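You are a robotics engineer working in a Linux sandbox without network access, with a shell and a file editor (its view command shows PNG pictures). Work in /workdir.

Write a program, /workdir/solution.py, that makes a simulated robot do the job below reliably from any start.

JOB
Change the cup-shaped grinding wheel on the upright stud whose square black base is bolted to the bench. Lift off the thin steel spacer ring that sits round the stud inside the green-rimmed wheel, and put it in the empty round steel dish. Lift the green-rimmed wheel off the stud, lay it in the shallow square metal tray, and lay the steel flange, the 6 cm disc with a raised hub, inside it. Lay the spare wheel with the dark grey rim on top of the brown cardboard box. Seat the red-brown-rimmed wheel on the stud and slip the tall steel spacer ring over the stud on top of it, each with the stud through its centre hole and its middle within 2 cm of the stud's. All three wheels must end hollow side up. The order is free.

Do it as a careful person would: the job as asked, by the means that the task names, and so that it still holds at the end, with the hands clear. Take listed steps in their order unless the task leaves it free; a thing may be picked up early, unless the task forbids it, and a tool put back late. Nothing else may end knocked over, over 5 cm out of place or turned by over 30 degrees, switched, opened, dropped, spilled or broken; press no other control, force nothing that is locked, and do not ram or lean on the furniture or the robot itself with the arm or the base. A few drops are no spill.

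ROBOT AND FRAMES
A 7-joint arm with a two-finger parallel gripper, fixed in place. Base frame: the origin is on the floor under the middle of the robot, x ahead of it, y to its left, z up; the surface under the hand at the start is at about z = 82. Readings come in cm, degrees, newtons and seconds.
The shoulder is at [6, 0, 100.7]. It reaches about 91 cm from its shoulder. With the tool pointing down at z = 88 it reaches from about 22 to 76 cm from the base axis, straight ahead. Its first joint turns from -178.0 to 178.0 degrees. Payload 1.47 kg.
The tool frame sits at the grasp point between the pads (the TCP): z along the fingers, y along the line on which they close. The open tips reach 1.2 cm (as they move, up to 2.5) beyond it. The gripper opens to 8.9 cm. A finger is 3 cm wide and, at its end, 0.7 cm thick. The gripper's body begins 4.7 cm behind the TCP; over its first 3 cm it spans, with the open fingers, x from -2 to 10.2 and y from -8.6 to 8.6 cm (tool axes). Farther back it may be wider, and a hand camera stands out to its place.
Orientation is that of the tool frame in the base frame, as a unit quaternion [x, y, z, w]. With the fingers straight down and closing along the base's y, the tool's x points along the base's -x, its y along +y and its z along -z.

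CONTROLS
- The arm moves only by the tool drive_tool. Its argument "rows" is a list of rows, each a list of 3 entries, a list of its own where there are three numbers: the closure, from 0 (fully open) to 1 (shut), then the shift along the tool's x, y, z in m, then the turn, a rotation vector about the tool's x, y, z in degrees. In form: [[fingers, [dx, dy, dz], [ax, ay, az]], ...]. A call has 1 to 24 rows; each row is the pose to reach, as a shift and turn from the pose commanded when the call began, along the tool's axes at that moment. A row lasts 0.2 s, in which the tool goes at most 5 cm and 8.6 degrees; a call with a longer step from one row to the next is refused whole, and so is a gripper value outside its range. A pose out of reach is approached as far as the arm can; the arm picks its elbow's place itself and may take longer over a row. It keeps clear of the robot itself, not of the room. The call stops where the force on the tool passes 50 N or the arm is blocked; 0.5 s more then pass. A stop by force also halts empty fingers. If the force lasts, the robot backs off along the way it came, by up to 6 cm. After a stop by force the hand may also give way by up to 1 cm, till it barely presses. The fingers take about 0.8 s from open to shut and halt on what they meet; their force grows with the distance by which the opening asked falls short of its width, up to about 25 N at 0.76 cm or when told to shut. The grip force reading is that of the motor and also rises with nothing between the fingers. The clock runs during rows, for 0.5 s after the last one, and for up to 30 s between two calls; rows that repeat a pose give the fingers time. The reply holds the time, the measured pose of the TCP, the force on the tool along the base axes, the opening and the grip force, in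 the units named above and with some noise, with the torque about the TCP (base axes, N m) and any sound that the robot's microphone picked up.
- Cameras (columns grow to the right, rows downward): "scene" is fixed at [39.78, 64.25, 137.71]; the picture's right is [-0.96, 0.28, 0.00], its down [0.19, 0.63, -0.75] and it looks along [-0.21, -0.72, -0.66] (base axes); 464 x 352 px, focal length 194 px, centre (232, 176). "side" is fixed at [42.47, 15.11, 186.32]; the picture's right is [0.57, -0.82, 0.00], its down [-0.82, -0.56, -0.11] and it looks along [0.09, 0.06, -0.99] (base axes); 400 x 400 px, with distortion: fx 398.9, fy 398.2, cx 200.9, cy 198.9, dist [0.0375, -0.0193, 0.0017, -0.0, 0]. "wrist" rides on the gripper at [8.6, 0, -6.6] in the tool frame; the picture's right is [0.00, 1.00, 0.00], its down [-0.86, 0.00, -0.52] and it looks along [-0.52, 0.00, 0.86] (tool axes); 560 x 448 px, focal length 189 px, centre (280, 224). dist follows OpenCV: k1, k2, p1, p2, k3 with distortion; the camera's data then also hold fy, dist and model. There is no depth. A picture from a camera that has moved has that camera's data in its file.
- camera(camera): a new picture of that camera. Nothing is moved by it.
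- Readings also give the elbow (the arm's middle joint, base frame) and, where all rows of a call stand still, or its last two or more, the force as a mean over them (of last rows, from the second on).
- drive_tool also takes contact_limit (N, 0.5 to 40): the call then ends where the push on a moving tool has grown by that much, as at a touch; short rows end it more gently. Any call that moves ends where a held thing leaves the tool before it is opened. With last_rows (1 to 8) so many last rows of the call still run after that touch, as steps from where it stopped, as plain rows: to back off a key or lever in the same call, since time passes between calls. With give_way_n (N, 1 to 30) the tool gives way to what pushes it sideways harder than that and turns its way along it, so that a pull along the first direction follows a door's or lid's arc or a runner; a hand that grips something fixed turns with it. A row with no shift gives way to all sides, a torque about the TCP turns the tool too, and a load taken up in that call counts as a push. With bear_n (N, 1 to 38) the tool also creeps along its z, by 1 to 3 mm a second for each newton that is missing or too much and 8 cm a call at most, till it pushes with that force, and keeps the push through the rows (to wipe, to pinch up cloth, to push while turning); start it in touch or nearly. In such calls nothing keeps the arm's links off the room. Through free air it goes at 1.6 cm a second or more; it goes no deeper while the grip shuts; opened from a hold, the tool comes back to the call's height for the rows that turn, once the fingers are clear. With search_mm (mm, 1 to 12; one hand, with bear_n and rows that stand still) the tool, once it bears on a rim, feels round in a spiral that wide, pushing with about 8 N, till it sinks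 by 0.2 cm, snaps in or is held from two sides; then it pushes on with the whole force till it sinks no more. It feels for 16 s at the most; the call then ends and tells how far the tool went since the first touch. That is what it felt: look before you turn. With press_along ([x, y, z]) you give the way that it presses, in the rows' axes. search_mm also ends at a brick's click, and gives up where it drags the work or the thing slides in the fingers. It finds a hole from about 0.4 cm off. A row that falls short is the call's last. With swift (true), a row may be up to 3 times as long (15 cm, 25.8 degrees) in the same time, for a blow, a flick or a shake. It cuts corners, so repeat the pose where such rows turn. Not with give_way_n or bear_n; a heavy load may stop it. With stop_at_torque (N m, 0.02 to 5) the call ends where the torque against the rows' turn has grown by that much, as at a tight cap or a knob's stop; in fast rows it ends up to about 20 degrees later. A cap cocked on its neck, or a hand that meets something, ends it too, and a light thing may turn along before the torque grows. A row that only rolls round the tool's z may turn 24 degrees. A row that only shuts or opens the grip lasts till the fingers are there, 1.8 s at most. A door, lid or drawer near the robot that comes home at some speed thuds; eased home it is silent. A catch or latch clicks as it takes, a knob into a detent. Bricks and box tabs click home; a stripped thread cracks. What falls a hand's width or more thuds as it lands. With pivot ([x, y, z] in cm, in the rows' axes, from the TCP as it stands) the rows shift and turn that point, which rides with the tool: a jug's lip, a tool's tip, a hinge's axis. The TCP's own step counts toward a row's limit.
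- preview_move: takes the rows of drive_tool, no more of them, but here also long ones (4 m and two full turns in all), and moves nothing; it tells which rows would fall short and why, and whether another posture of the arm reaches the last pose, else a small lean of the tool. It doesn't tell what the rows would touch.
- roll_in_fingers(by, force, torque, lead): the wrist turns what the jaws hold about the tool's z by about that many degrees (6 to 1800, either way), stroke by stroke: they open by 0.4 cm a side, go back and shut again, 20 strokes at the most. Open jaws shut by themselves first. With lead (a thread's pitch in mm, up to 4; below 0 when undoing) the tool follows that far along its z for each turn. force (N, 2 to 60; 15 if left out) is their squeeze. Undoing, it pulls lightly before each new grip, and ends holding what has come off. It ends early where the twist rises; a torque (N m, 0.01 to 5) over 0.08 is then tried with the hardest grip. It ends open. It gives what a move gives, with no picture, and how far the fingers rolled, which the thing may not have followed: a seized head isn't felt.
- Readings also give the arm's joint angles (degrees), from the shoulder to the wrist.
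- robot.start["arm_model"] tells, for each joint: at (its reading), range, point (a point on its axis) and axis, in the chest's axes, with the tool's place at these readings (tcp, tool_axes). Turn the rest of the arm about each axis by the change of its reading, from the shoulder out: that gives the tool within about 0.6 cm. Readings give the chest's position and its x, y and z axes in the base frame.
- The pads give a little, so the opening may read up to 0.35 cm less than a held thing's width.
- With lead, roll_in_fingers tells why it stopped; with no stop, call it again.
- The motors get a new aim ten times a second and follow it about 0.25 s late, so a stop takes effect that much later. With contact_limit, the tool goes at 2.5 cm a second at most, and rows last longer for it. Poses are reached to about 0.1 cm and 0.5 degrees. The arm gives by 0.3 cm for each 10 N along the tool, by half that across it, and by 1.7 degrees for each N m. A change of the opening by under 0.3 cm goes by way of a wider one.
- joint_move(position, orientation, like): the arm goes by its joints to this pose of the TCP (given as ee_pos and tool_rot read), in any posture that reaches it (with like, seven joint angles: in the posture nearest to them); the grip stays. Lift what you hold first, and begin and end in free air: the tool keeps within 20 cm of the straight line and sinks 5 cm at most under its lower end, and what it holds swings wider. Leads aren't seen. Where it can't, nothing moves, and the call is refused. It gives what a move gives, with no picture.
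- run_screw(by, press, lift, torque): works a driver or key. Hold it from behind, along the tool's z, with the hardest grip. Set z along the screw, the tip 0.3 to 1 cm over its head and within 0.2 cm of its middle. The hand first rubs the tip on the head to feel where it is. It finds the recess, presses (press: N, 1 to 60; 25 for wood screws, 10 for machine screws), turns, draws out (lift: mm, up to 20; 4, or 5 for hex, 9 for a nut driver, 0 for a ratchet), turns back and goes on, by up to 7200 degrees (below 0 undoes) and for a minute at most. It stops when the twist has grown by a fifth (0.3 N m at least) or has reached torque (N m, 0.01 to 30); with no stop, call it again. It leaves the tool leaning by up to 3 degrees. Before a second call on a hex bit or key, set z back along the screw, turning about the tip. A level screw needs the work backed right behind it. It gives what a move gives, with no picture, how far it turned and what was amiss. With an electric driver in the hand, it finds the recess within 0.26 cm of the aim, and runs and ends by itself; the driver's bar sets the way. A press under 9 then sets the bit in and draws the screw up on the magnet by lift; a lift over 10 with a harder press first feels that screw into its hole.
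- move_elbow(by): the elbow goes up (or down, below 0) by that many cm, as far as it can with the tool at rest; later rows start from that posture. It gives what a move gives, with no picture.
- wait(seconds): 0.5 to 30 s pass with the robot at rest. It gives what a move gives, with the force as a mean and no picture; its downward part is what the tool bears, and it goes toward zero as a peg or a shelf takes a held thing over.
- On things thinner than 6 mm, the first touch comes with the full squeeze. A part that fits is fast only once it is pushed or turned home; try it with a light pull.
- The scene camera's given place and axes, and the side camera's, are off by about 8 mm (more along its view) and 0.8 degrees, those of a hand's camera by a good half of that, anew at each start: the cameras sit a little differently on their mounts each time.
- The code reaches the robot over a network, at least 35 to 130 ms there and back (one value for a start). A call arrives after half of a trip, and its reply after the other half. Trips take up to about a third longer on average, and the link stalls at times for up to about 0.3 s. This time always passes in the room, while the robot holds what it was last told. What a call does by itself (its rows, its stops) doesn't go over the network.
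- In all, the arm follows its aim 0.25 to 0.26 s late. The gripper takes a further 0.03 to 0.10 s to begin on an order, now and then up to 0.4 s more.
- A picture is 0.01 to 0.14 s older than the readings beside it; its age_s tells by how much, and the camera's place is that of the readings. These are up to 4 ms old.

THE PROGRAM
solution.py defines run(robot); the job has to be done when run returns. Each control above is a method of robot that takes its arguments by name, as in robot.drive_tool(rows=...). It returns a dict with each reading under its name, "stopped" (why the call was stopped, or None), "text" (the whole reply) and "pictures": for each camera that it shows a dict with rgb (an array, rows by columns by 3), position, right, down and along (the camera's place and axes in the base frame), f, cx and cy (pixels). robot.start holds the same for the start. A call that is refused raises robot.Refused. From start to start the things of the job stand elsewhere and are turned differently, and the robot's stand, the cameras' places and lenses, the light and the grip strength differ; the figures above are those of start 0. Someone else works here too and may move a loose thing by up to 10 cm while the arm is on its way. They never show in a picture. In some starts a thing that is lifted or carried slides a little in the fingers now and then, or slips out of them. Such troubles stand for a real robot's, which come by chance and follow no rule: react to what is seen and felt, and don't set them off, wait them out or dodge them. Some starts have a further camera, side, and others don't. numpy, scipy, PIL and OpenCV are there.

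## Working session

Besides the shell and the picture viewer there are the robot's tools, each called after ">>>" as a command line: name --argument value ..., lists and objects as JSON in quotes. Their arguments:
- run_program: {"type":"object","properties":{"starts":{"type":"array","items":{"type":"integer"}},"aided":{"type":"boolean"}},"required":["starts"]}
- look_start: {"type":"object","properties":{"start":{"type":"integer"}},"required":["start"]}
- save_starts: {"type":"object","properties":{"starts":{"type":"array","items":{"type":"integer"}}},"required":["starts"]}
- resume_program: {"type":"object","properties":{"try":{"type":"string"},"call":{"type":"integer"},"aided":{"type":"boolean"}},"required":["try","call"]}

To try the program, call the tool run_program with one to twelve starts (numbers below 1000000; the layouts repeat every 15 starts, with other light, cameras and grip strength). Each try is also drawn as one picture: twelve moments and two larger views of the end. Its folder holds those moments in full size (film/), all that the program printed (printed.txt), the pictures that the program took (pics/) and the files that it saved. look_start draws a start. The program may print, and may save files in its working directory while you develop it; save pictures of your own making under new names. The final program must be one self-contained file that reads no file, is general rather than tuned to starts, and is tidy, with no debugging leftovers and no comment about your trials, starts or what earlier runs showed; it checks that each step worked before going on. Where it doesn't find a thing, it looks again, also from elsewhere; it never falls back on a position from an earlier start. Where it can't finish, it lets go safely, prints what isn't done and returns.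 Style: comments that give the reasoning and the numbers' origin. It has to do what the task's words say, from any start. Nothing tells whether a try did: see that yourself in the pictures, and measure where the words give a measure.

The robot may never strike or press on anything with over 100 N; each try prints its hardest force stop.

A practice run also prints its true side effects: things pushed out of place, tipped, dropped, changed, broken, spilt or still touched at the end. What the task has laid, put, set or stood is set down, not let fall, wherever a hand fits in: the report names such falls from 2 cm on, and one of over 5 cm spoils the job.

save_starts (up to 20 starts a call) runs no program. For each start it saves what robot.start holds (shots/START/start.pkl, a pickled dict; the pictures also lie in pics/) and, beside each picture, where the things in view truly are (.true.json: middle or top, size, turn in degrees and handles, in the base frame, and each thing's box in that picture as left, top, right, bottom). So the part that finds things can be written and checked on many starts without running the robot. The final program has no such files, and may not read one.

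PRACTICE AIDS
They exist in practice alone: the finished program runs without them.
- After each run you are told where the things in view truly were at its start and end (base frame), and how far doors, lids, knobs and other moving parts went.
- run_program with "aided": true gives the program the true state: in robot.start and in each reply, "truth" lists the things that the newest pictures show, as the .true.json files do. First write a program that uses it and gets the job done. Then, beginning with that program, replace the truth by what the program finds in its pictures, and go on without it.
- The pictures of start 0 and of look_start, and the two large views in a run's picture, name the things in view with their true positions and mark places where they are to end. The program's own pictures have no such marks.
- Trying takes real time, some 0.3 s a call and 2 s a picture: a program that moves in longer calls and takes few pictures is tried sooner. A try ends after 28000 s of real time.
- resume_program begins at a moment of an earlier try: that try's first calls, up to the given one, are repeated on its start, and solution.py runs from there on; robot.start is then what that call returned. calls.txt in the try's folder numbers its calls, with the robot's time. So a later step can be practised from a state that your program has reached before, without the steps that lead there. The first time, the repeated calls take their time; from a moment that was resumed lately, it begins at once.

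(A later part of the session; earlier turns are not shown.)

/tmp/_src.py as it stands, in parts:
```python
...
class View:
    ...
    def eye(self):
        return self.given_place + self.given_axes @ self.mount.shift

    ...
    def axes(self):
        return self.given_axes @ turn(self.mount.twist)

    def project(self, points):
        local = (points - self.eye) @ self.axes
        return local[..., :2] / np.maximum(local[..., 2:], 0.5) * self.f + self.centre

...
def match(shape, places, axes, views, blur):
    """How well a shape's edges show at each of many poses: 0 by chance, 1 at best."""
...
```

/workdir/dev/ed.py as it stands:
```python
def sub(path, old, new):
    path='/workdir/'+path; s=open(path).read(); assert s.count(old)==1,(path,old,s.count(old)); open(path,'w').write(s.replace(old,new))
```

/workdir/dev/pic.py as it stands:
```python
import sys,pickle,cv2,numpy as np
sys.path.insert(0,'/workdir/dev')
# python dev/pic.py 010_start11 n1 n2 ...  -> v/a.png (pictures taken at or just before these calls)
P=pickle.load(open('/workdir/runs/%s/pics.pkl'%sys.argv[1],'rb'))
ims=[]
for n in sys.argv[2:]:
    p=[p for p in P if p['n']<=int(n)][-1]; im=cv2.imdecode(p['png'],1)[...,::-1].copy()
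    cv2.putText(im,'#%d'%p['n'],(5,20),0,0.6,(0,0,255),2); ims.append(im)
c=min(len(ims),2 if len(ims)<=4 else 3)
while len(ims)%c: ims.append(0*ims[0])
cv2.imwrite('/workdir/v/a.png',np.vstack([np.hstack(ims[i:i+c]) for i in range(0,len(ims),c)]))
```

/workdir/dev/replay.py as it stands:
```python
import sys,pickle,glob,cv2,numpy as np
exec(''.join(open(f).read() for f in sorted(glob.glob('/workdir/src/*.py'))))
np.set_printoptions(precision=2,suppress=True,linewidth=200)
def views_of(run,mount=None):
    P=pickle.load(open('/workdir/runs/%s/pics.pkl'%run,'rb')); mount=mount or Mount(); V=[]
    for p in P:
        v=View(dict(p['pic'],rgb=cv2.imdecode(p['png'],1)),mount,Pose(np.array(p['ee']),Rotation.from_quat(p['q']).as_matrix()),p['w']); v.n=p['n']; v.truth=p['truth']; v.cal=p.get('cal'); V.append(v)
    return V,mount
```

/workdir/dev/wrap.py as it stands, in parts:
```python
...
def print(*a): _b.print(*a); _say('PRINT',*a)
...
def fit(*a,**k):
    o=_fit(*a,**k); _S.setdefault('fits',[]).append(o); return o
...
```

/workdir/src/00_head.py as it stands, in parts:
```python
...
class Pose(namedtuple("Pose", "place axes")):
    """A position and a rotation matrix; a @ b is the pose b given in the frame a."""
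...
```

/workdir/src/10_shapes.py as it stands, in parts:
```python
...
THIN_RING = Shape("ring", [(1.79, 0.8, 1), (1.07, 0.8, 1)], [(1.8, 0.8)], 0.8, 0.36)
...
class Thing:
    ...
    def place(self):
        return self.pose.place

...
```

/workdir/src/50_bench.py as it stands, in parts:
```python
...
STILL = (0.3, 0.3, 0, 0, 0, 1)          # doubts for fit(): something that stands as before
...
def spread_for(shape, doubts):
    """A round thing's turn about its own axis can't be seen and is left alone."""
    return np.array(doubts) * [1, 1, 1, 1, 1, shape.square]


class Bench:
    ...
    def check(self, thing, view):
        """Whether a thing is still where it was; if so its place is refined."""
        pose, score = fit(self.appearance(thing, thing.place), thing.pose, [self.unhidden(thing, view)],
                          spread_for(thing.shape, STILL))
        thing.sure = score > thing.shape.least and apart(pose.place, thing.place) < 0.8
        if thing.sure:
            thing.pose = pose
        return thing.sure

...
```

>>> run_program --starts '[5,9,17,20,21,22]' --aided true

```text
start 5: the program ran to its end; ended at 351 s after 234 calls; force stops 0; side effects: none; picture: runs/013_start5/film.png
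truly, at the start (base frame, cm): spacer ring middle [71.0, 25.0, 87.3], turned -90.0 degrees; steel parts dish middle [40.9, 3.8, 84.1], turned 109.0 degrees; cup wheel middle [71.0, 25.0, 87.6], turned -90.0 degrees; weighing tray middle [74.1, 41.9, 82.9], turned 129.0 degrees; wheel flange middle [43.7, 25.3, 82.8], turned -86.0 degrees; cup wheel middle [29.3, 31.1, 83.6], turned -113.0 degrees; wheel box middle [25.7, 48.7, 84.2], turned -161.0 degrees; cup wheel middle [62.9, 4.5, 83.6], turned 5.0 degrees; mounting stud seat top [71.0, 25.0, 86.0], turned -90.0 degrees; spacer ring middle [43.7, 34.3, 83.0], turned -76.0 degrees
truly, at the end (base frame, cm): spacer ring middle [40.8, 3.9, 83.8], turned -104.0 degrees; steel parts dish middle [40.9, 3.8, 84.1], turned 109.0 degrees; cup wheel middle [74.0, 42.2, 84.0], turned -113.0 degrees; weighing tray middle [74.1, 41.9, 82.9], turned 129.0 degrees; wheel flange middle [74.1, 42.2, 84.1], turned -88.0 degrees; cup wheel middle [25.9, 48.8, 88.1], turned -99.0 degrees; wheel box middle [25.7, 48.7, 84.2], turned -161.0 degrees; cup wheel middle [71.0, 25.0, 87.6], turned -9.0 degrees; mounting stud seat top [71.0, 25.0, 86.0], turned -90.0 degrees; spacer ring middle [71.0, 25.0, 87.9], turned -112.0 degrees; felt dauber middle [35.0, 63.0, 86.2], turned -90.0 degrees; degreaser bottle middle [35.0, 72.8, 93.2], turned -90.0 degrees; left bench drawer middle [37.3, 31.0, 70.9], slid to 0.0 (shut 0.0, open 36.0); sponge middle [53.5, 56.8, 83.6]
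truly, parts that move: left bench drawer slides from 0 (shut) to 360 (open) mm: 0 at the start, 0 to 0 on the way, 0 at the end; near grinder main switch turns from 0 (shut) to 90 (open) degrees: 0 at the start, 0 to 0 on the way, 0 at the end; near grinder start button slides from 0 (shut) to 4 (open) mm: -0 at the start, -0 to -0 on the way, -0 at the end; near grinder stop button slides from 0 (shut) to 4 (open) mm: -0 at the start, -0 to -0 on the way, -0 at the end; near grinder emergency stop slides from 0 (shut) to 7 (open) mm: 0 at the start, 0 to 0 on the way, 0 at the end
All six parts were seen in their places.

start 9: the program ran to its end; ended at 609 s after 388 calls; force stops 0; side effects: none; picture: runs/013_start9/film.png
truly, at the start (base frame, cm): spacer ring middle [76.0, 0.0, 87.3], turned -90.0 degrees; steel parts dish middle [43.9, -26.0, 84.1], turned 103.0 degrees; cup wheel middle [76.0, 0.0, 87.6], turned -90.0 degrees; weighing tray middle [68.3, 13.7, 82.9], turned 4.0 degrees; wheel flange middle [61.3, -3.1, 82.8], turned 1.0 degrees; cup wheel middle [46.9, 1.7, 83.6], turned 145.0 degrees; wheel box middle [40.4, 18.6, 84.2], turned -17.0 degrees; cup wheel middle [64.9, -31.2, 83.6], turned 105.0 degrees; mounting stud seat top [76.0, 0.0, 86.0], turned -90.0 degrees; spacer ring middle [84.7, 13.4, 83.0], turned -126.0 degrees; felt dauber middle [40.0, 38.0, 86.2], turned -90.0 degrees; degreaser bottle trigger middle [40.0, 50.9, 100.0], turned to -0.0 degrees (shut 0.0, open 20.0); degreaser bottle middle [40.0, 47.8, 93.2], turned -90.0 degrees; sponge middle [64.5, 27.0, 83.6]
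truly, at the end (base frame, cm): spacer ring middle [43.8, -26.0, 83.8], turned -95.0 degrees; steel parts dish middle [43.9, -26.0, 84.1], turned 103.0 degrees; cup wheel middle [68.4, 13.5, 84.0], turned -84.0 degrees; weighing tray middle [68.3, 13.7, 82.9], turned 4.0 degrees; wheel flange middle [68.5, 13.5, 84.1], turned 16.0 degrees; cup wheel middle [40.6, 19.5, 88.1], turned -154.0 degrees; wheel box middle [40.6, 19.5, 84.2], turned -20.0 degrees; cup wheel middle [76.0, 0.0, 87.6], turned 164.0 degrees; mounting stud seat top [76.0, 0.0, 86.0], turned -90.0 degrees; spacer ring middle [76.0, -0.1, 87.9], turned -134.0 degrees; felt dauber middle [40.0, 38.0, 86.2], turned -90.0 degrees; degreaser bottle middle [40.0, 47.8, 93.2], turned -90.0 degrees; left bench drawer middle [42.3, 6.0, 70.9], slid to 0.0 (shut 0.0, open 36.0); degreaser bottle trigger middle [40.0, 50.9, 100.0], turned to -0.0 degrees (shut 0.0, open 20.0); sponge middle [64.5, 27.0, 83.6]
truly, parts that move: degreaser bottle trigger turns from 0 (shut) to 20 (open) degrees: -0 at the start, -0 to -0 on the way, -0 at the end; near grinder main switch turns from 0 (shut) to 90 (open) degrees: 0 at the start, 0 to 0 on the way, 0 at the end; left bench drawer slides from 0 (shut) to 360 (open) mm: 0 at the start, 0 to 0 on the way, 0 at the end; near grinder stop button slides from 0 (shut) to 4 (open) mm: -0 at the start, -0 to -0 on the way, -0 at the end; near grinder lamp switch turns from 0 (shut) to 60 (open) degrees: 0 at the start, 0 to 0 on the way, 0 at the end
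thin ring: it slipped out of the fingers
thin ring: it isn't to be seen where it was
thin ring: it slipped out of the fingers
thin ring: it slipped out of the fingers
green-rimmed wheel: it slipped out of the fingers
grey-rimmed wheel: it slipped out of the fingers
All six parts were seen in their places.

start 17: the program ran to its end; ended at 373 s after 248 calls; force stops 0; side effects: none; picture: runs/013_start17/film.png
truly, at the start (base frame, cm): spacer ring middle [71.0, 25.0, 87.3], turned -90.0 degrees; steel parts dish middle [43.2, 14.6, 84.1], turned 93.0 degrees; cup wheel middle [71.0, 25.0, 87.6], turned -90.0 degrees; weighing tray middle [55.0, 41.6, 82.9], turned -90.0 degrees; wheel flange middle [53.3, 26.6, 82.8], turned 113.0 degrees; cup wheel middle [24.9, 21.0, 83.6], turned -19.0 degrees; wheel box middle [30.0, 50.5, 84.2], turned 36.0 degrees; cup wheel middle [63.9, -1.3, 83.6], turned -92.0 degrees; mounting stud seat top [71.0, 25.0, 86.0], turned -90.0 degrees; spacer ring middle [68.7, 36.8, 83.0], turned 98.0 degrees
truly, at the end (base frame, cm): spacer ring middle [43.0, 14.7, 83.8], turned -47.0 degrees; steel parts dish middle [43.2, 14.6, 84.1], turned 93.0 degrees; cup wheel middle [55.2, 41.4, 84.0], turned -101.0 degrees; weighing tray middle [55.0, 41.6, 82.9], turned -90.0 degrees; wheel flange middle [55.3, 41.4, 84.1], turned 118.0 degrees; cup wheel middle [30.1, 50.5, 88.1], turned -1.0 degrees; wheel box middle [30.0, 50.5, 84.2], turned 36.0 degrees; cup wheel middle [71.0, 25.0, 87.6], turned -40.0 degrees; mounting stud seat top [71.0, 25.0, 86.0], turned -90.0 degrees; spacer ring middle [71.0, 25.0, 87.9], turned 100.0 degrees; felt dauber middle [35.0, 63.0, 86.2], turned -90.0 degrees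; degreaser bottle middle [35.0, 72.8, 93.2], turned -90.0 degrees; sponge middle [53.5, 54.6, 83.6]; left bench drawer middle [37.3, 31.0, 70.9], slid to 0.0 (shut 0.0, open 36.0)
truly, parts that move: left bench drawer slides from 0 (shut) to 360 (open) mm: 0 at the start, 0 to 0 on the way, 0 at the end; near grinder main switch turns from 0 (shut) to 90 (open) degrees: 0 at the start, 0 to 0 on the way, 0 at the end; near grinder lamp switch turns from 0 (shut) to 60 (open) degrees: 0 at the start, 0 to 0 on the way, 0 at the end; near grinder emergency stop slides from 0 (shut) to 7 (open) mm: 0 at the start, 0 to 0 on the way, 0 at the end
thin ring: the fingers can't get down beside it
All six parts were seen in their places.

start 20: the program ran to its end; ended at 350 s after 243 calls; force stops 0; side effects: none; picture: runs/013_start20/film.png
truly, at the start (base frame, cm): spacer ring middle [71.0, 25.0, 87.3], turned -90.0 degrees; steel parts dish middle [40.9, 3.8, 84.1], turned 109.0 degrees; cup wheel middle [71.0, 25.0, 87.6], turned -90.0 degrees; weighing tray middle [74.1, 41.9, 82.9], turned 129.0 degrees; wheel flange middle [43.7, 25.3, 82.8], turned -86.0 degrees; cup wheel middle [29.3, 31.1, 83.6], turned -113.0 degrees; wheel box middle [25.7, 48.7, 84.2], turned -161.0 degrees; cup wheel middle [62.9, 4.5, 83.6], turned 5.0 degrees; mounting stud seat top [71.0, 25.0, 86.0], turned -90.0 degrees; spacer ring middle [43.7, 34.3, 83.0], turned -76.0 degrees; knurled flange nut middle [73.0, 3.8, 84.4], turned -90.0 degrees; setting block middle [68.0, -13.2, 83.2], turned -86.0 degrees
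truly, at the end (base frame, cm): spacer ring middle [40.6, 3.9, 83.8], turned -104.0 degrees; steel parts dish middle [40.9, 3.8, 84.1], turned 109.0 degrees; cup wheel middle [74.0, 42.0, 84.0], turned -96.0 degrees; weighing tray middle [74.1, 41.9, 82.9], turned 129.0 degrees; wheel flange middle [74.1, 42.1, 84.1], turned -88.0 degrees; cup wheel middle [25.8, 48.6, 88.1], turned -100.0 degrees; wheel box middle [25.7, 48.7, 84.2], turned -161.0 degrees; cup wheel middle [71.0, 25.0, 87.6], turned 53.0 degrees; mounting stud seat top [71.0, 25.0, 86.0], turned -90.0 degrees; spacer ring middle [71.1, 25.0, 87.9], turned -82.0 degrees; felt dauber middle [35.0, 63.0, 86.2], turned -90.0 degrees; degreaser bottle middle [35.0, 72.8, 93.2], turned -90.0 degrees; left bench drawer middle [37.3, 31.0, 70.9], slid to 0.0 (shut 0.0, open 36.0); degreaser bottle trigger middle [35.0, 75.9, 100.0], turned to -0.0 degrees (shut 0.0, open 20.0); sponge middle [53.5, 56.8, 83.6]
truly, parts that move: degreaser bottle trigger turns from 0 (shut) to 20 (open) degrees: -0 at the start, -0 to -0 on the way, -0 at the end; left bench drawer slides from 0 (shut) to 360 (open) mm: 0 at the start, 0 to 0 on the way, 0 at the end; near grinder main switch turns from 0 (shut) to 90 (open) degrees: 0 at the start, 0 to 0 on the way, 0 at the end; near grinder lamp switch turns from 0 (shut) to 60 (open) degrees: 0 at the start, 0 to 0 on the way, 0 at the end; near grinder emergency stop slides from 0 (shut) to 7 (open) mm: 0 at the start, 0 to 0 on the way, 0 at the end
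All six parts were seen in their places.

start 21: the program ran to its end; ended at 323 s after 228 calls; force stops 0; side effects: none; picture: runs/013_start21/film.png
truly, at the start (base frame, cm): spacer ring middle [71.0, 25.0, 87.3], turned -90.0 degrees; steel parts dish middle [34.0, -13.9, 84.1], turned -22.0 degrees; cup wheel middle [71.0, 25.0, 87.6], turned -90.0 degrees; weighing tray middle [50.9, 39.0, 82.9], turned -90.0 degrees; wheel flange middle [46.0, 14.0, 82.8], turned -100.0 degrees; cup wheel middle [31.1, 26.1, 83.6], turned 180.0 degrees; wheel box middle [27.8, 42.7, 84.2], turned 3.0 degrees; cup wheel middle [57.2, 20.1, 83.6], turned -96.0 degrees; mounting stud seat top [71.0, 25.0, 86.0], turned -90.0 degrees; spacer ring middle [61.0, 30.8, 83.0], turned 76.0 degrees
truly, at the end (base frame, cm): spacer ring middle [33.9, -13.9, 83.8], turned -137.0 degrees; steel parts dish middle [34.0, -13.9, 84.1], turned -22.0 degrees; cup wheel middle [51.1, 38.8, 84.0], turned -101.0 degrees; weighing tray middle [50.9, 39.0, 82.9], turned -90.0 degrees; wheel flange middle [51.1, 38.8, 84.1], turned -79.0 degrees; cup wheel middle [27.9, 42.7, 88.1], turned -162.0 degrees; wheel box middle [27.8, 42.7, 84.2], turned 3.0 degrees; cup wheel middle [71.0, 25.0, 87.6], turned -67.0 degrees; mounting stud seat top [71.0, 25.0, 86.0], turned -90.0 degrees; spacer ring middle [71.0, 25.0, 87.9], turned 96.0 degrees; felt dauber middle [35.0, 63.0, 86.2], turned -90.0 degrees; left bench drawer middle [37.3, 31.0, 70.9], slid to 0.0 (shut 0.0, open 36.0); sponge middle [49.4, 52.0, 83.6]
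truly, parts that move: left bench drawer slides from 0 (shut) to 360 (open) mm: 0 at the start, 0 to 0 on the way, 0 at the end; near grinder main switch turns from 0 (shut) to 90 (open) degrees: 0 at the start, 0 to 0 on the way, 0 at the end; near grinder start button slides from 0 (shut) to 4 (open) mm: -0 at the start, -0 to -0 on the way, -0 at the end; near grinder stop button slides from 0 (shut) to 4 (open) mm: -0 at the start, -0 to -0 on the way, -0 at the end
All six parts were seen in their places.

start 22: the program ran to its end; ended at 346 s after 229 calls; force stops 0; side effects: none; picture: runs/013_start22/film.png
truly, at the start (base frame, cm): spacer ring middle [71.0, 25.0, 87.3], turned -90.0 degrees; steel parts dish middle [32.7, -6.7, 84.1], turned 47.0 degrees; cup wheel middle [71.0, 25.0, 87.6], turned -90.0 degrees; weighing tray middle [49.6, 31.9, 82.9], turned -60.0 degrees; wheel flange middle [22.9, 35.8, 82.8], turned -164.0 degrees; cup wheel middle [29.9, 9.2, 83.6], turned 23.0 degrees; wheel box middle [31.6, 47.6, 84.2], turned 84.0 degrees; cup wheel middle [51.6, -0.9, 83.6], turned -8.0 degrees; mounting stud seat top [71.0, 25.0, 86.0], turned -90.0 degrees; spacer ring middle [68.4, 33.2, 83.0], turned 125.0 degrees; knurled flange nut middle [66.2, -1.0, 84.4], turned -90.0 degrees
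truly, at the end (base frame, cm): spacer ring middle [32.5, -6.6, 83.8], turned -124.0 degrees; steel parts dish middle [32.7, -6.7, 84.1], turned 47.0 degrees; cup wheel middle [49.8, 31.8, 84.0], turned -74.0 degrees; weighing tray middle [49.6, 31.9, 82.9], turned -60.0 degrees; wheel flange middle [49.9, 31.7, 84.1], turned -148.0 degrees; cup wheel middle [31.6, 47.5, 88.1], turned 79.0 degrees; wheel box middle [31.6, 47.6, 84.2], turned 84.0 degrees; cup wheel middle [71.0, 25.0, 87.6], turned 42.0 degrees; mounting stud seat top [71.0, 25.0, 86.0], turned -90.0 degrees; spacer ring middle [71.0, 25.0, 87.9], turned -152.0 degrees; sponge middle [46.7, 52.0, 83.6]; felt dauber middle [35.0, 63.0, 86.2], turned -90.0 degrees; degreaser bottle middle [35.0, 72.8, 93.2], turned -90.0 degrees; left bench drawer middle [37.3, 31.0, 70.9], slid to 0.0 (shut 0.0, open 36.0); oil pad tin middle [61.2, 52.0, 83.5], turned -90.0 degrees; measuring jug middle [61.2, 68.0, 89.2], turned 110.0 degrees
truly, parts that move: near grinder main switch turns from 0 (shut) to 90 (open) degrees: 0 at the start, 0 to 0 on the way, 0 at the end; near grinder lamp switch turns from 0 (shut) to 60 (open) degrees: 0 at the start, 0 to 0 on the way, 0 at the end; left bench drawer slides from 0 (shut) to 360 (open) mm: 0 at the start, 0 to 0 on the way, 0 at the end; near grinder emergency stop slides from 0 (shut) to 7 (open) mm: 0 at the start, 0 to 0 on the way, 0 at the end
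All six parts were seen in their places.
```

```bash
cd /workdir && python dev/brief.py 013 | cut -c1-150; grep -h -A3 "joint" runs/013_start*/log.txt | grep -v "text\|^--" | cut -c1-130 | head -24; grep -h "text" runs/013_start5/log.txt | cut -c1-700 | head -3; cat > dev/show.sh <<'EOF'
awk "/#$2 /,/#$3 /" /workdir/runs/$1/log.txt | grep -v "#   dev\|#   text\| wait \| pic " | sed 's/stopped in row/@/; s/the force on the tool changed.*/touch/; s/ cpu .*//; s/array//g; s/.contact_limit.:/cl/' | cut -c1-${4:-150}
EOF
sh dev/show.sh 013_start17 28 42
```

```text
== 013_start5
  searches r t min  maxerr 0.14
== 013_start9
  #41  thin ring: it slipped out of the fingers
  #53 < choose thin ring True (([ 67.8 , -13.35,  81.99]), ([-0.,  0.,  0.]), 'err [ 0.    0.05 -0.01] tilt 0') | [(0.69, [67.8, -13.4, 82.0]), (0.69,
  #59 < check thin ring False 0.12 [ 65.94 -13.37  81.99] err [ 4.74 -0.97 -0.01] tilt 0 
  #59 < still_there thin ring False 0.03 
  #59  thin ring: it isn't to be seen where it was
  #73 < choose thin ring True (([ 61.21, -12.3 ,  81.99]), ([-0., -0.,  0.]), 'err [ 0.01  0.1  -0.01] tilt 0') | [(0.8, [61.2, -12.3, 82.0]), (0.8, [
  #91  thin ring: it slipped out of the fingers
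  #105 < choose thin ring True (([ 44.19, -25.48,  83.39]), ([ 0.,  0., -0.]), 'err [-0.01  0.02 -0.01] tilt 0') | [(0.7, [44.2, -25.5, 83.4]), (0.7, 
  #116  thin ring: it slipped out of the fingers
  #129 < choose thin ring True (([ 44.24, -25.37,  83.39]), ([ 0.,  0., -0.]), 'err [ 0.04  0.03 -0.01] tilt 0') | [(0.68, [44.2, -25.4, 83.4]), (0.68
  #134 < check thin ring True 0.50 [ 44.36 -26.1   83.39] err [ 0.16 -0.7  -0.01] tilt 0 cpu 0.1
  #137 < check thin ring True 0.43 [ 44.29 -26.17  83.39] err [ 0.09 -0.77 -0.01] tilt 0 cpu 0.0
  #146 thin load 0.38 0.57 slid [-0.82  0.06 -0.08] [-0.   0.4  0. ] err [ 0.05  0.12 -0.12] tilt 0
  #150 thin load 0.27 0.72 slid [-0.85  0.07 -0.12] [0.   1.08 0.  ] err [-0.08  0.06 -0.17] tilt 1
  #153 thin load 0.26 0.72 slid [-0.86  0.09 -0.1 ] [-0.    1.51  0.  ] err [-0.03  0.12 -0.1 ] tilt 0
  #170  green-rimmed wheel: it slipped out of the fingers
  #182 < choose green-rimmed wheel True (([76.02,  0.03, 85.99]), ([ 0., -0.,  0.]), 'err [0.02 0.03 0.04] tilt 0') | [(0.62, [76.0, 0.0, 86.0]), (0.6
  #293 tall load 0.51 0.53 slid [0.   0.05 0.1 ] [-0.    0.52  0.  ] err [0.1  0.02 0.38] tilt 1
  #319  grey-rimmed wheel: it slipped out of the fingers
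  #332 < choose grey-rimmed wheel True (([32.01, 10.38, 81.99]), ([-0., -0.,  0.]), 'err [ 0.01 -0.02  0.04] tilt 0') | [(0.65, [32.0, 10.4, 82.0]), (
  #346 < check box False 0.82 [40.59 19.52 81.99] err [-0.01  0.02  0.04] tilt 0 
  #356 < choose box True (([40.6 , 19.52, 81.99]), ([-0., -0.,  0.]), 'err [-0.    0.02  0.04] tilt 0') | [(0.81, [40.6, 19.5, 82.0]), (0.81, [40.6, 1
  searches r t min thin 0.43 maxerr 0.77
== 013_start17
  #37  thin ring: the fingers can't get down beside it
  searches r t min  maxerr 0.22
== 013_start20
  #118 flange load 0.56 0.65 slid [-0.2  -0.06 -0.41] [-0.   5.3  0. ] err [-0.06 -0.06 -0.45] tilt 0
  searches r t min  maxerr 0.19
== 013_start21
  searches  min  maxerr 0.15
== 013_start22
  searches r min  maxerr 0.11
  #157 drive 5 {'contact_limit': 8} t 248.9 [67.62, 27.91, 90.38] F [-0.8, 0.0, -2.2] w 1.16 stopped in row 4: the force on the to
  #158 drive 4 {'contact_limit': 8} t 250.3 [67.65, 27.95, 89.75] F [-2.4, -2.6, -1.4] w 1.16 
  #   dev [0.03 0.04 0.08] [0.   0.26 0.41] elbow 117.64 [ 25.  45.  -1.  63.  -0.  70. -25.]
  #192 wait 0 {'seconds': 0.6} t 297.7 [70.86, 25.0, 89.91] F [0.5, -0.9, 0.4] w 3.52 
  #   dev [0.02 0.   0.  ] [ 0.02 -0.11 -0.  ] elbow 119.56 [22. 40. -2. 75.  2. 53. -1.]
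  #193 pic 39
  #151 drive 5 {'contact_limit': 8} t 234.6 [67.42, 27.67, 90.45] F [-0.5, 0.8, -2.4] w 1.23 stopped in row 5: the force on the to
  #152 drive 4 {'contact_limit': 8} t 235.9 [67.46, 27.68, 89.71] F [-2.9, 0.9, -1.5] w 1.23 
  #   dev [0.04 0.01 0.02] [-0.1   0.21  0.1 ] elbow 117.92 [ 19.  44.   9.  65.  -7.  69. -24.]
  #186 wait 0 {'seconds': 0.6} t 281.2 [71.14, 25.03, 90.12] F [-1.4, 0.3, 0.2] w 3.6 
  #   dev [0. 0. 0.] [0. 0. 0.] elbow 116.56 [ 18.  48.   5.  60.  -2.  68. -14.]
  #187 pic 37
  #145 wait 0 {'seconds': 0.6} t 232.7 [67.48, 27.91, 89.76] F [0.8, 0.1, -2.3] w 1.19 
  #   dev [0.01 0.   0.  ] [0. 0. 0.] elbow 117.48 [ 18.  46.  12.  63. -12.  71. -18.]
  #146 pic 31
  #29 joint 0 {'position': [42.33, 21.01, 116.95], 'orientation': [0.9658850665152201, 0.2589691845004576, 0.0009998810212372877, 
  #30 drive 8  t 54.6 [63.94, 22.34, 102.03] F [-0.9, 0.1, 0.9] w 0.01 
  #   dev [-0.12 -0.11 -0.  ] [-0.31  0.25  0.36] elbow 126.0 [24. 21. -3. 84.  1. 66. -1.]
  #31 wait 0 {'seconds': 0.6} t 55.7 [63.91, 22.34, 101.94] F [0.7, -0.6, 0.3] w 0.01 
  #149 wait 0 {'seconds': 0.6} t 236.7 [70.38, 20.55, 89.88] F [0.4, 0.0, -1.9] w 1.22 
  #   dev [0. 0. 0.] [0. 0. 0.] elbow 116.9 [ 28.  47. -19.  61.  16.  73.  19.]
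  #150 pic 31
  #180 wait 0 {'seconds': 0.6} t 282.1 [71.0, 25.02, 89.9] F [-0.6, 0.2, 0.3] w 3.62 
  #   dev [0. 0. 0.] [0. 0. 0.] elbow 115.87 [ 31.  49. -17.  59.  12.  70.  10.]
  #   text clock: 52.3 | ee_pos: [42.37, 21.01, 116.94] | tool_rot: [0.966, 0.258, 0.003, -0.002] | ft_force: [1.1, -0.5, 0.6] | wrist_torque: [0.0, -0.01, 0.01] | grip_width: 0.01 | gripper_force: 21.5 | joint angles: [29.9, -8.4, 0.1, 92.7, 0.1, 95.4, 0.1] | elbow: [6.94, 0.6, 130.47] | chest position: [-0.01, -0.01, 100.72] | chest axes: [[1.0, 0.0, 0.0], [0.0, 1.0, 0.0], [0.0, 0.0, 1.0]]
  #   text clock: 235.5 | ee_pos: [70.38, 20.55, 89.88] | tool_rot: [0.997, -0.073, 0.002, -0.013] | ft_force: [-0.2, 0.1, -1.5] | mean force: [-0.66, 0.03, 0.63] | wrist_torque: [-0.08, 0.0, -0.02] | grip_width: 1.22 | gripper_force: 27.8 | joint angles: [27.8, 47.1, -18.6, 61.5, 15.5, 72.9, 18.8] | elbow: [28.77, 9.95, 117.04] | joints allow a turn about the tool's z of: [170.0, -210.0] | the tool went since the first touch: [0.03, 0.03, -2.8] | chest position: [-0.0, -0.01, 100.72] | chest axes: [[1.0, 0.0, -0.0001], [0.0, 1.0, 0.0], [0.0001, 0.0, 1.0]] | stopped in row 3: it sank and bears again, or is held from two sides; the commanded pose is now the measured one
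  #   text clock: 280.9 | ee_pos: [71.0, 25.02, 89.9] | tool_rot: [0.998, 0.05, 0.038, 0.0] | ft_force: [0.0, 0.5, 0.8] | mean force: [0.15, 0.1, 3.85] | wrist_torque: [0.05, 0.01, 0.04] | grip_width: 3.62 | gripper_force: 27.3 | joint angles: [30.6, 48.9, -16.7, 58.8, 12.0, 69.6, 10.4] | elbow: [28.73, 11.52, 115.87] | joints allow a turn about the tool's z of: [180.0, -200.0] | the tool went since the first touch: [-0.08, 0.1, -1.9] | chest position: [-0.01, -0.01, 100.72] | chest axes: [[1.0, 0.0, 0.0], [0.0, 1.0, 0.0], [0.0, 0.0, 1.0]] | stopped in row 3: it sank and bears again, or is held from two sides; the commanded pose is now the measured one
< calibrate (([-0.02, -0.21,  1.43]), ([-0.34,  0.5 , -0.18]), np.float64(82.0))
< choose green-rimmed wheel True (([71.08, 24.91, 86.  ]), ([0., 0., 0.]), 'err [ 0.08 -0.09  0.05] tilt 0') | [(0.67, [71.1, 24.9, 86.0]), (0.12, [69
< choose red-brown-rimmed wheel True (([63.99, -1.33, 82.  ]), ([0., 0., 0.]), 'err [ 0.09 -0.03  0.05] tilt 0') | [(0.76, [64.0, -1.3, 82.0]), (0.62,
< choose grey-rimmed wheel True (([25.03, 20.88, 82.  ]), ([0., 0., 0.]), 'err [ 0.13 -0.12  0.05] tilt 0') | [(0.62, [25.0, 20.9, 82.0]), (0.27, [61.
< choose dish True (([43.41, 14.56, 82.  ]), ([0., 0., 0.]), 'err [ 0.21 -0.04 -0.  ] tilt 0') | [(0.52, [43.4, 14.6, 82.0]), (0.32, [68.6, 55.0, 82.0
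< choose box True (([30.17, 50.35, 82.  ]), ([0., 0., 0.]), 'err [ 0.17 -0.15  0.05] tilt 0') | [(0.79, [30.2, 50.4, 82.0]), (0.55, [63.9, -72.1, 82.0
< choose tray True (([55.13, 41.56, 82.  ]), ([0., 0., 0.]), 'err [ 0.13 -0.04 -0.  ] tilt 0') | [(0.74, [55.1, 41.6, 82.0]), (0.36, [85.4, -10.5, 82.
< choose flange True (([53.43, 26.5 , 82.  ]), ([0., 0., 0.]), 'err [ 0.13 -0.1  -0.  ] tilt 0') | [(0.67, [53.4, 26.5, 82.0]), (0.42, [68.9, 36.8, 82
< choose tall ring True (([68.79, 36.68, 82.  ]), ([0., 0., 0.]), 'err [ 0.09 -0.12 -0.  ] tilt 0') | [(0.74, [68.8, 36.7, 82.0]), (0.35, [35.0, 62.5,
> pick thin ring dish
< plan_hold thin ring dish tilt 4 side 0 turn 0
  #29 drive 12  t 65.9 [71.21, 25.04, 94.02] F [-0.6, -0.1, 1.0] w 4.66 
  #30 move_ 0 {'by': 30} t 66.8 [71.24, 25.01, 93.99] F [-0.1, -0.6, -0.2] w 4.66 
< check thin ring True 0.53 [71.22 24.85 86.9 ] err [ 0.22 -0.15 -0.  ] tilt 0
  #33 drive 6 {cl 5} t 70.1 [71.54, 24.96, 91.01] F [-0.6, -0.4, -0.2] w 4.66 
< check thin ring True 0.59 [71.19 24.87 86.9 ] err [ 0.19 -0.13 -0.  ] tilt 0
  #36 drive 1  t 72.4 [71.42, 25.02, 90.99] F [0.3, 0.0, 0.3] w 4.66 
  #37 drive 11 {cl 3} t 74.8 [71.47, 24.95, 89.98] F [-1.1, 0.5, 0.2] w 4.57 @ 8: touch
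PRINT thin ring: the fingers can't get down beside it
> free_hand
> let_go
  #38 drive 1  t 75.8 [71.37, 25.03, 89.88] F [-1.2, 2.3, -0.7] w 5.39 
  #39 drive 7 {cl 20} t 77.8 [71.51, 25.01, 93.25] F [0.2, 0.4, -0.2] w 5.52 
  #40 drive 1  t 79.3 [71.51, 25.0, 93.25] F [-0.2, 0.6, -0.6] w 0.01 
> pick thin ring dish
< plan_hold thin ring dish tilt 8 side 0 turn -45
  #41 drive 1  t 81.2 [71.51, 24.98, 94.1] F [-0.7, 0.5, 0.5] w 4.56 
  #42 drive 8  t 83.5 [71.25, 24.84, 93.89] F [-0.2, 0.7, 0.3] w 4.56 
```

```bash
cd /workdir/dev && cat > c3.py <<'EOF'
from replay import *
V,m=views_of('013_start9')
ims=[]
for n in (134,137):
    v=[v for v in V if v.n==n][0]; m.shift,m.twist,m.bench=v.cal
    for y in (-25.4,-26.1):
        p=Pose(np.array([44.22,y,83.39]),np.eye(3))
        print(n,y,[match(THIN_RING,p.place[None],p.axes[None],[v],b)[0] for b in (2.0,0.7)],[ (lambda o:(o[0].place,round(o[1],2)))(fit(THIN_RING,p,[v],spread_for(THIN_RING,STILL),pull)) for pull in (0,0.02,0.04)])
    c=v.project(np.array([44.22,-25.4,84.19])).astype(int)
    ims.append(cv2.resize(v.rgb[c[1]-70:c[1]+70,c[0]-90:c[0]+90,::-1],None,fx=3,fy=3,interpolation=cv2.INTER_CUBIC))
cv2.imwrite('/workdir/v/a.png',np.hstack(ims))
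EOF
python c3.py
```

```text
134 -25.4 [np.float32(0.35965046), np.float32(0.475688)] [(array([ 44.35, -26.1 ,  83.39]), np.float32(0.5)), (array([ 44.31, -25.35,  83.39]), np.float32(0.52)), (array([ 44.3 , -25.33,  83.39]), np.float32(0.52))]
134 -26.1 [np.float32(0.40898618), np.float32(0.48961896)] [(array([ 44.33, -26.1 ,  83.39]), np.float32(0.5)), (array([ 44.32, -26.1 ,  83.39]), np.float32(0.5)), (array([ 44.32, -26.1 ,  83.39]), np.float32(0.5))]
137 -25.4 [np.float32(0.40883684), np.float32(0.58480597)] [(array([ 44.33, -25.38,  83.39]), np.float32(0.65)), (array([ 44.33, -25.37,  83.39]), np.float32(0.65)), (array([ 44.33, -25.37,  83.39]), np.float32(0.65))]
137 -26.1 [np.float32(0.3607836), np.float32(0.40712196)] [(array([ 44.29, -26.17,  83.39]), np.float32(0.43)), (array([ 44.29, -26.17,  83.39]), np.float32(0.43)), (array([ 44.29, -26.17,  83.39]), np.float32(0.43))]
```

View /workdir/v/a.png

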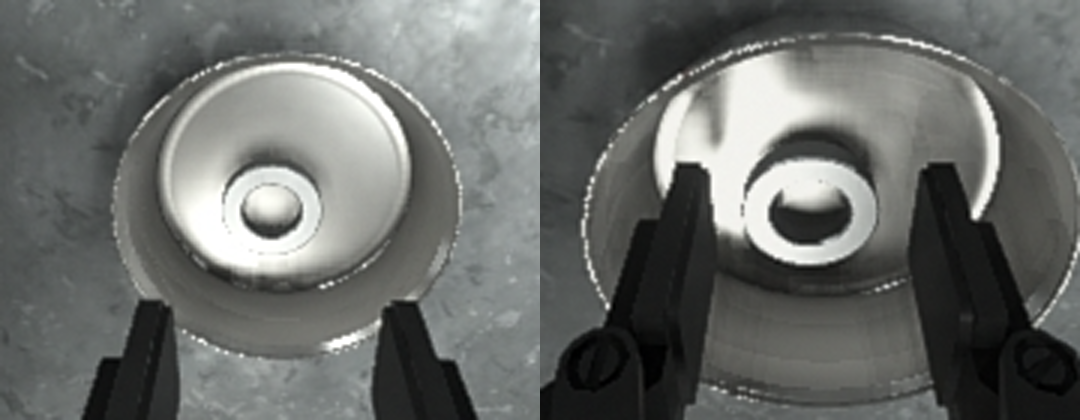

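```bash
cd /workdir && python - <<'EOF'
import sys; sys.path.insert(0,'/workdir/dev')
from ed import sub
sub('src/50_bench.py','''                          spread_for(thing.shape, STILL))
        thing.sure = score''','''                          spread_for(thing.shape, STILL), pull=0.03)
        thing.sure = score''')
EOF
cd dev; python pic.py 012_start17 158 160 163; grep " pic " ../runs/012_start17/log.txt | awk '$1>"#15" && $1<"#165"' | tr '\n' ' '; python - <<'EOF'
import cv2
a=cv2.imread('/workdir/v/a.png'); import numpy as np
cv2.imwrite('/workdir/v/a.png',np.hstack([a[:330,:560],a[:330,560:],a[448:778,:560]]))
EOF
```

```text
  #16 pic 4   #157 pic 33   #160 pic 34   #163 pic 35 
```

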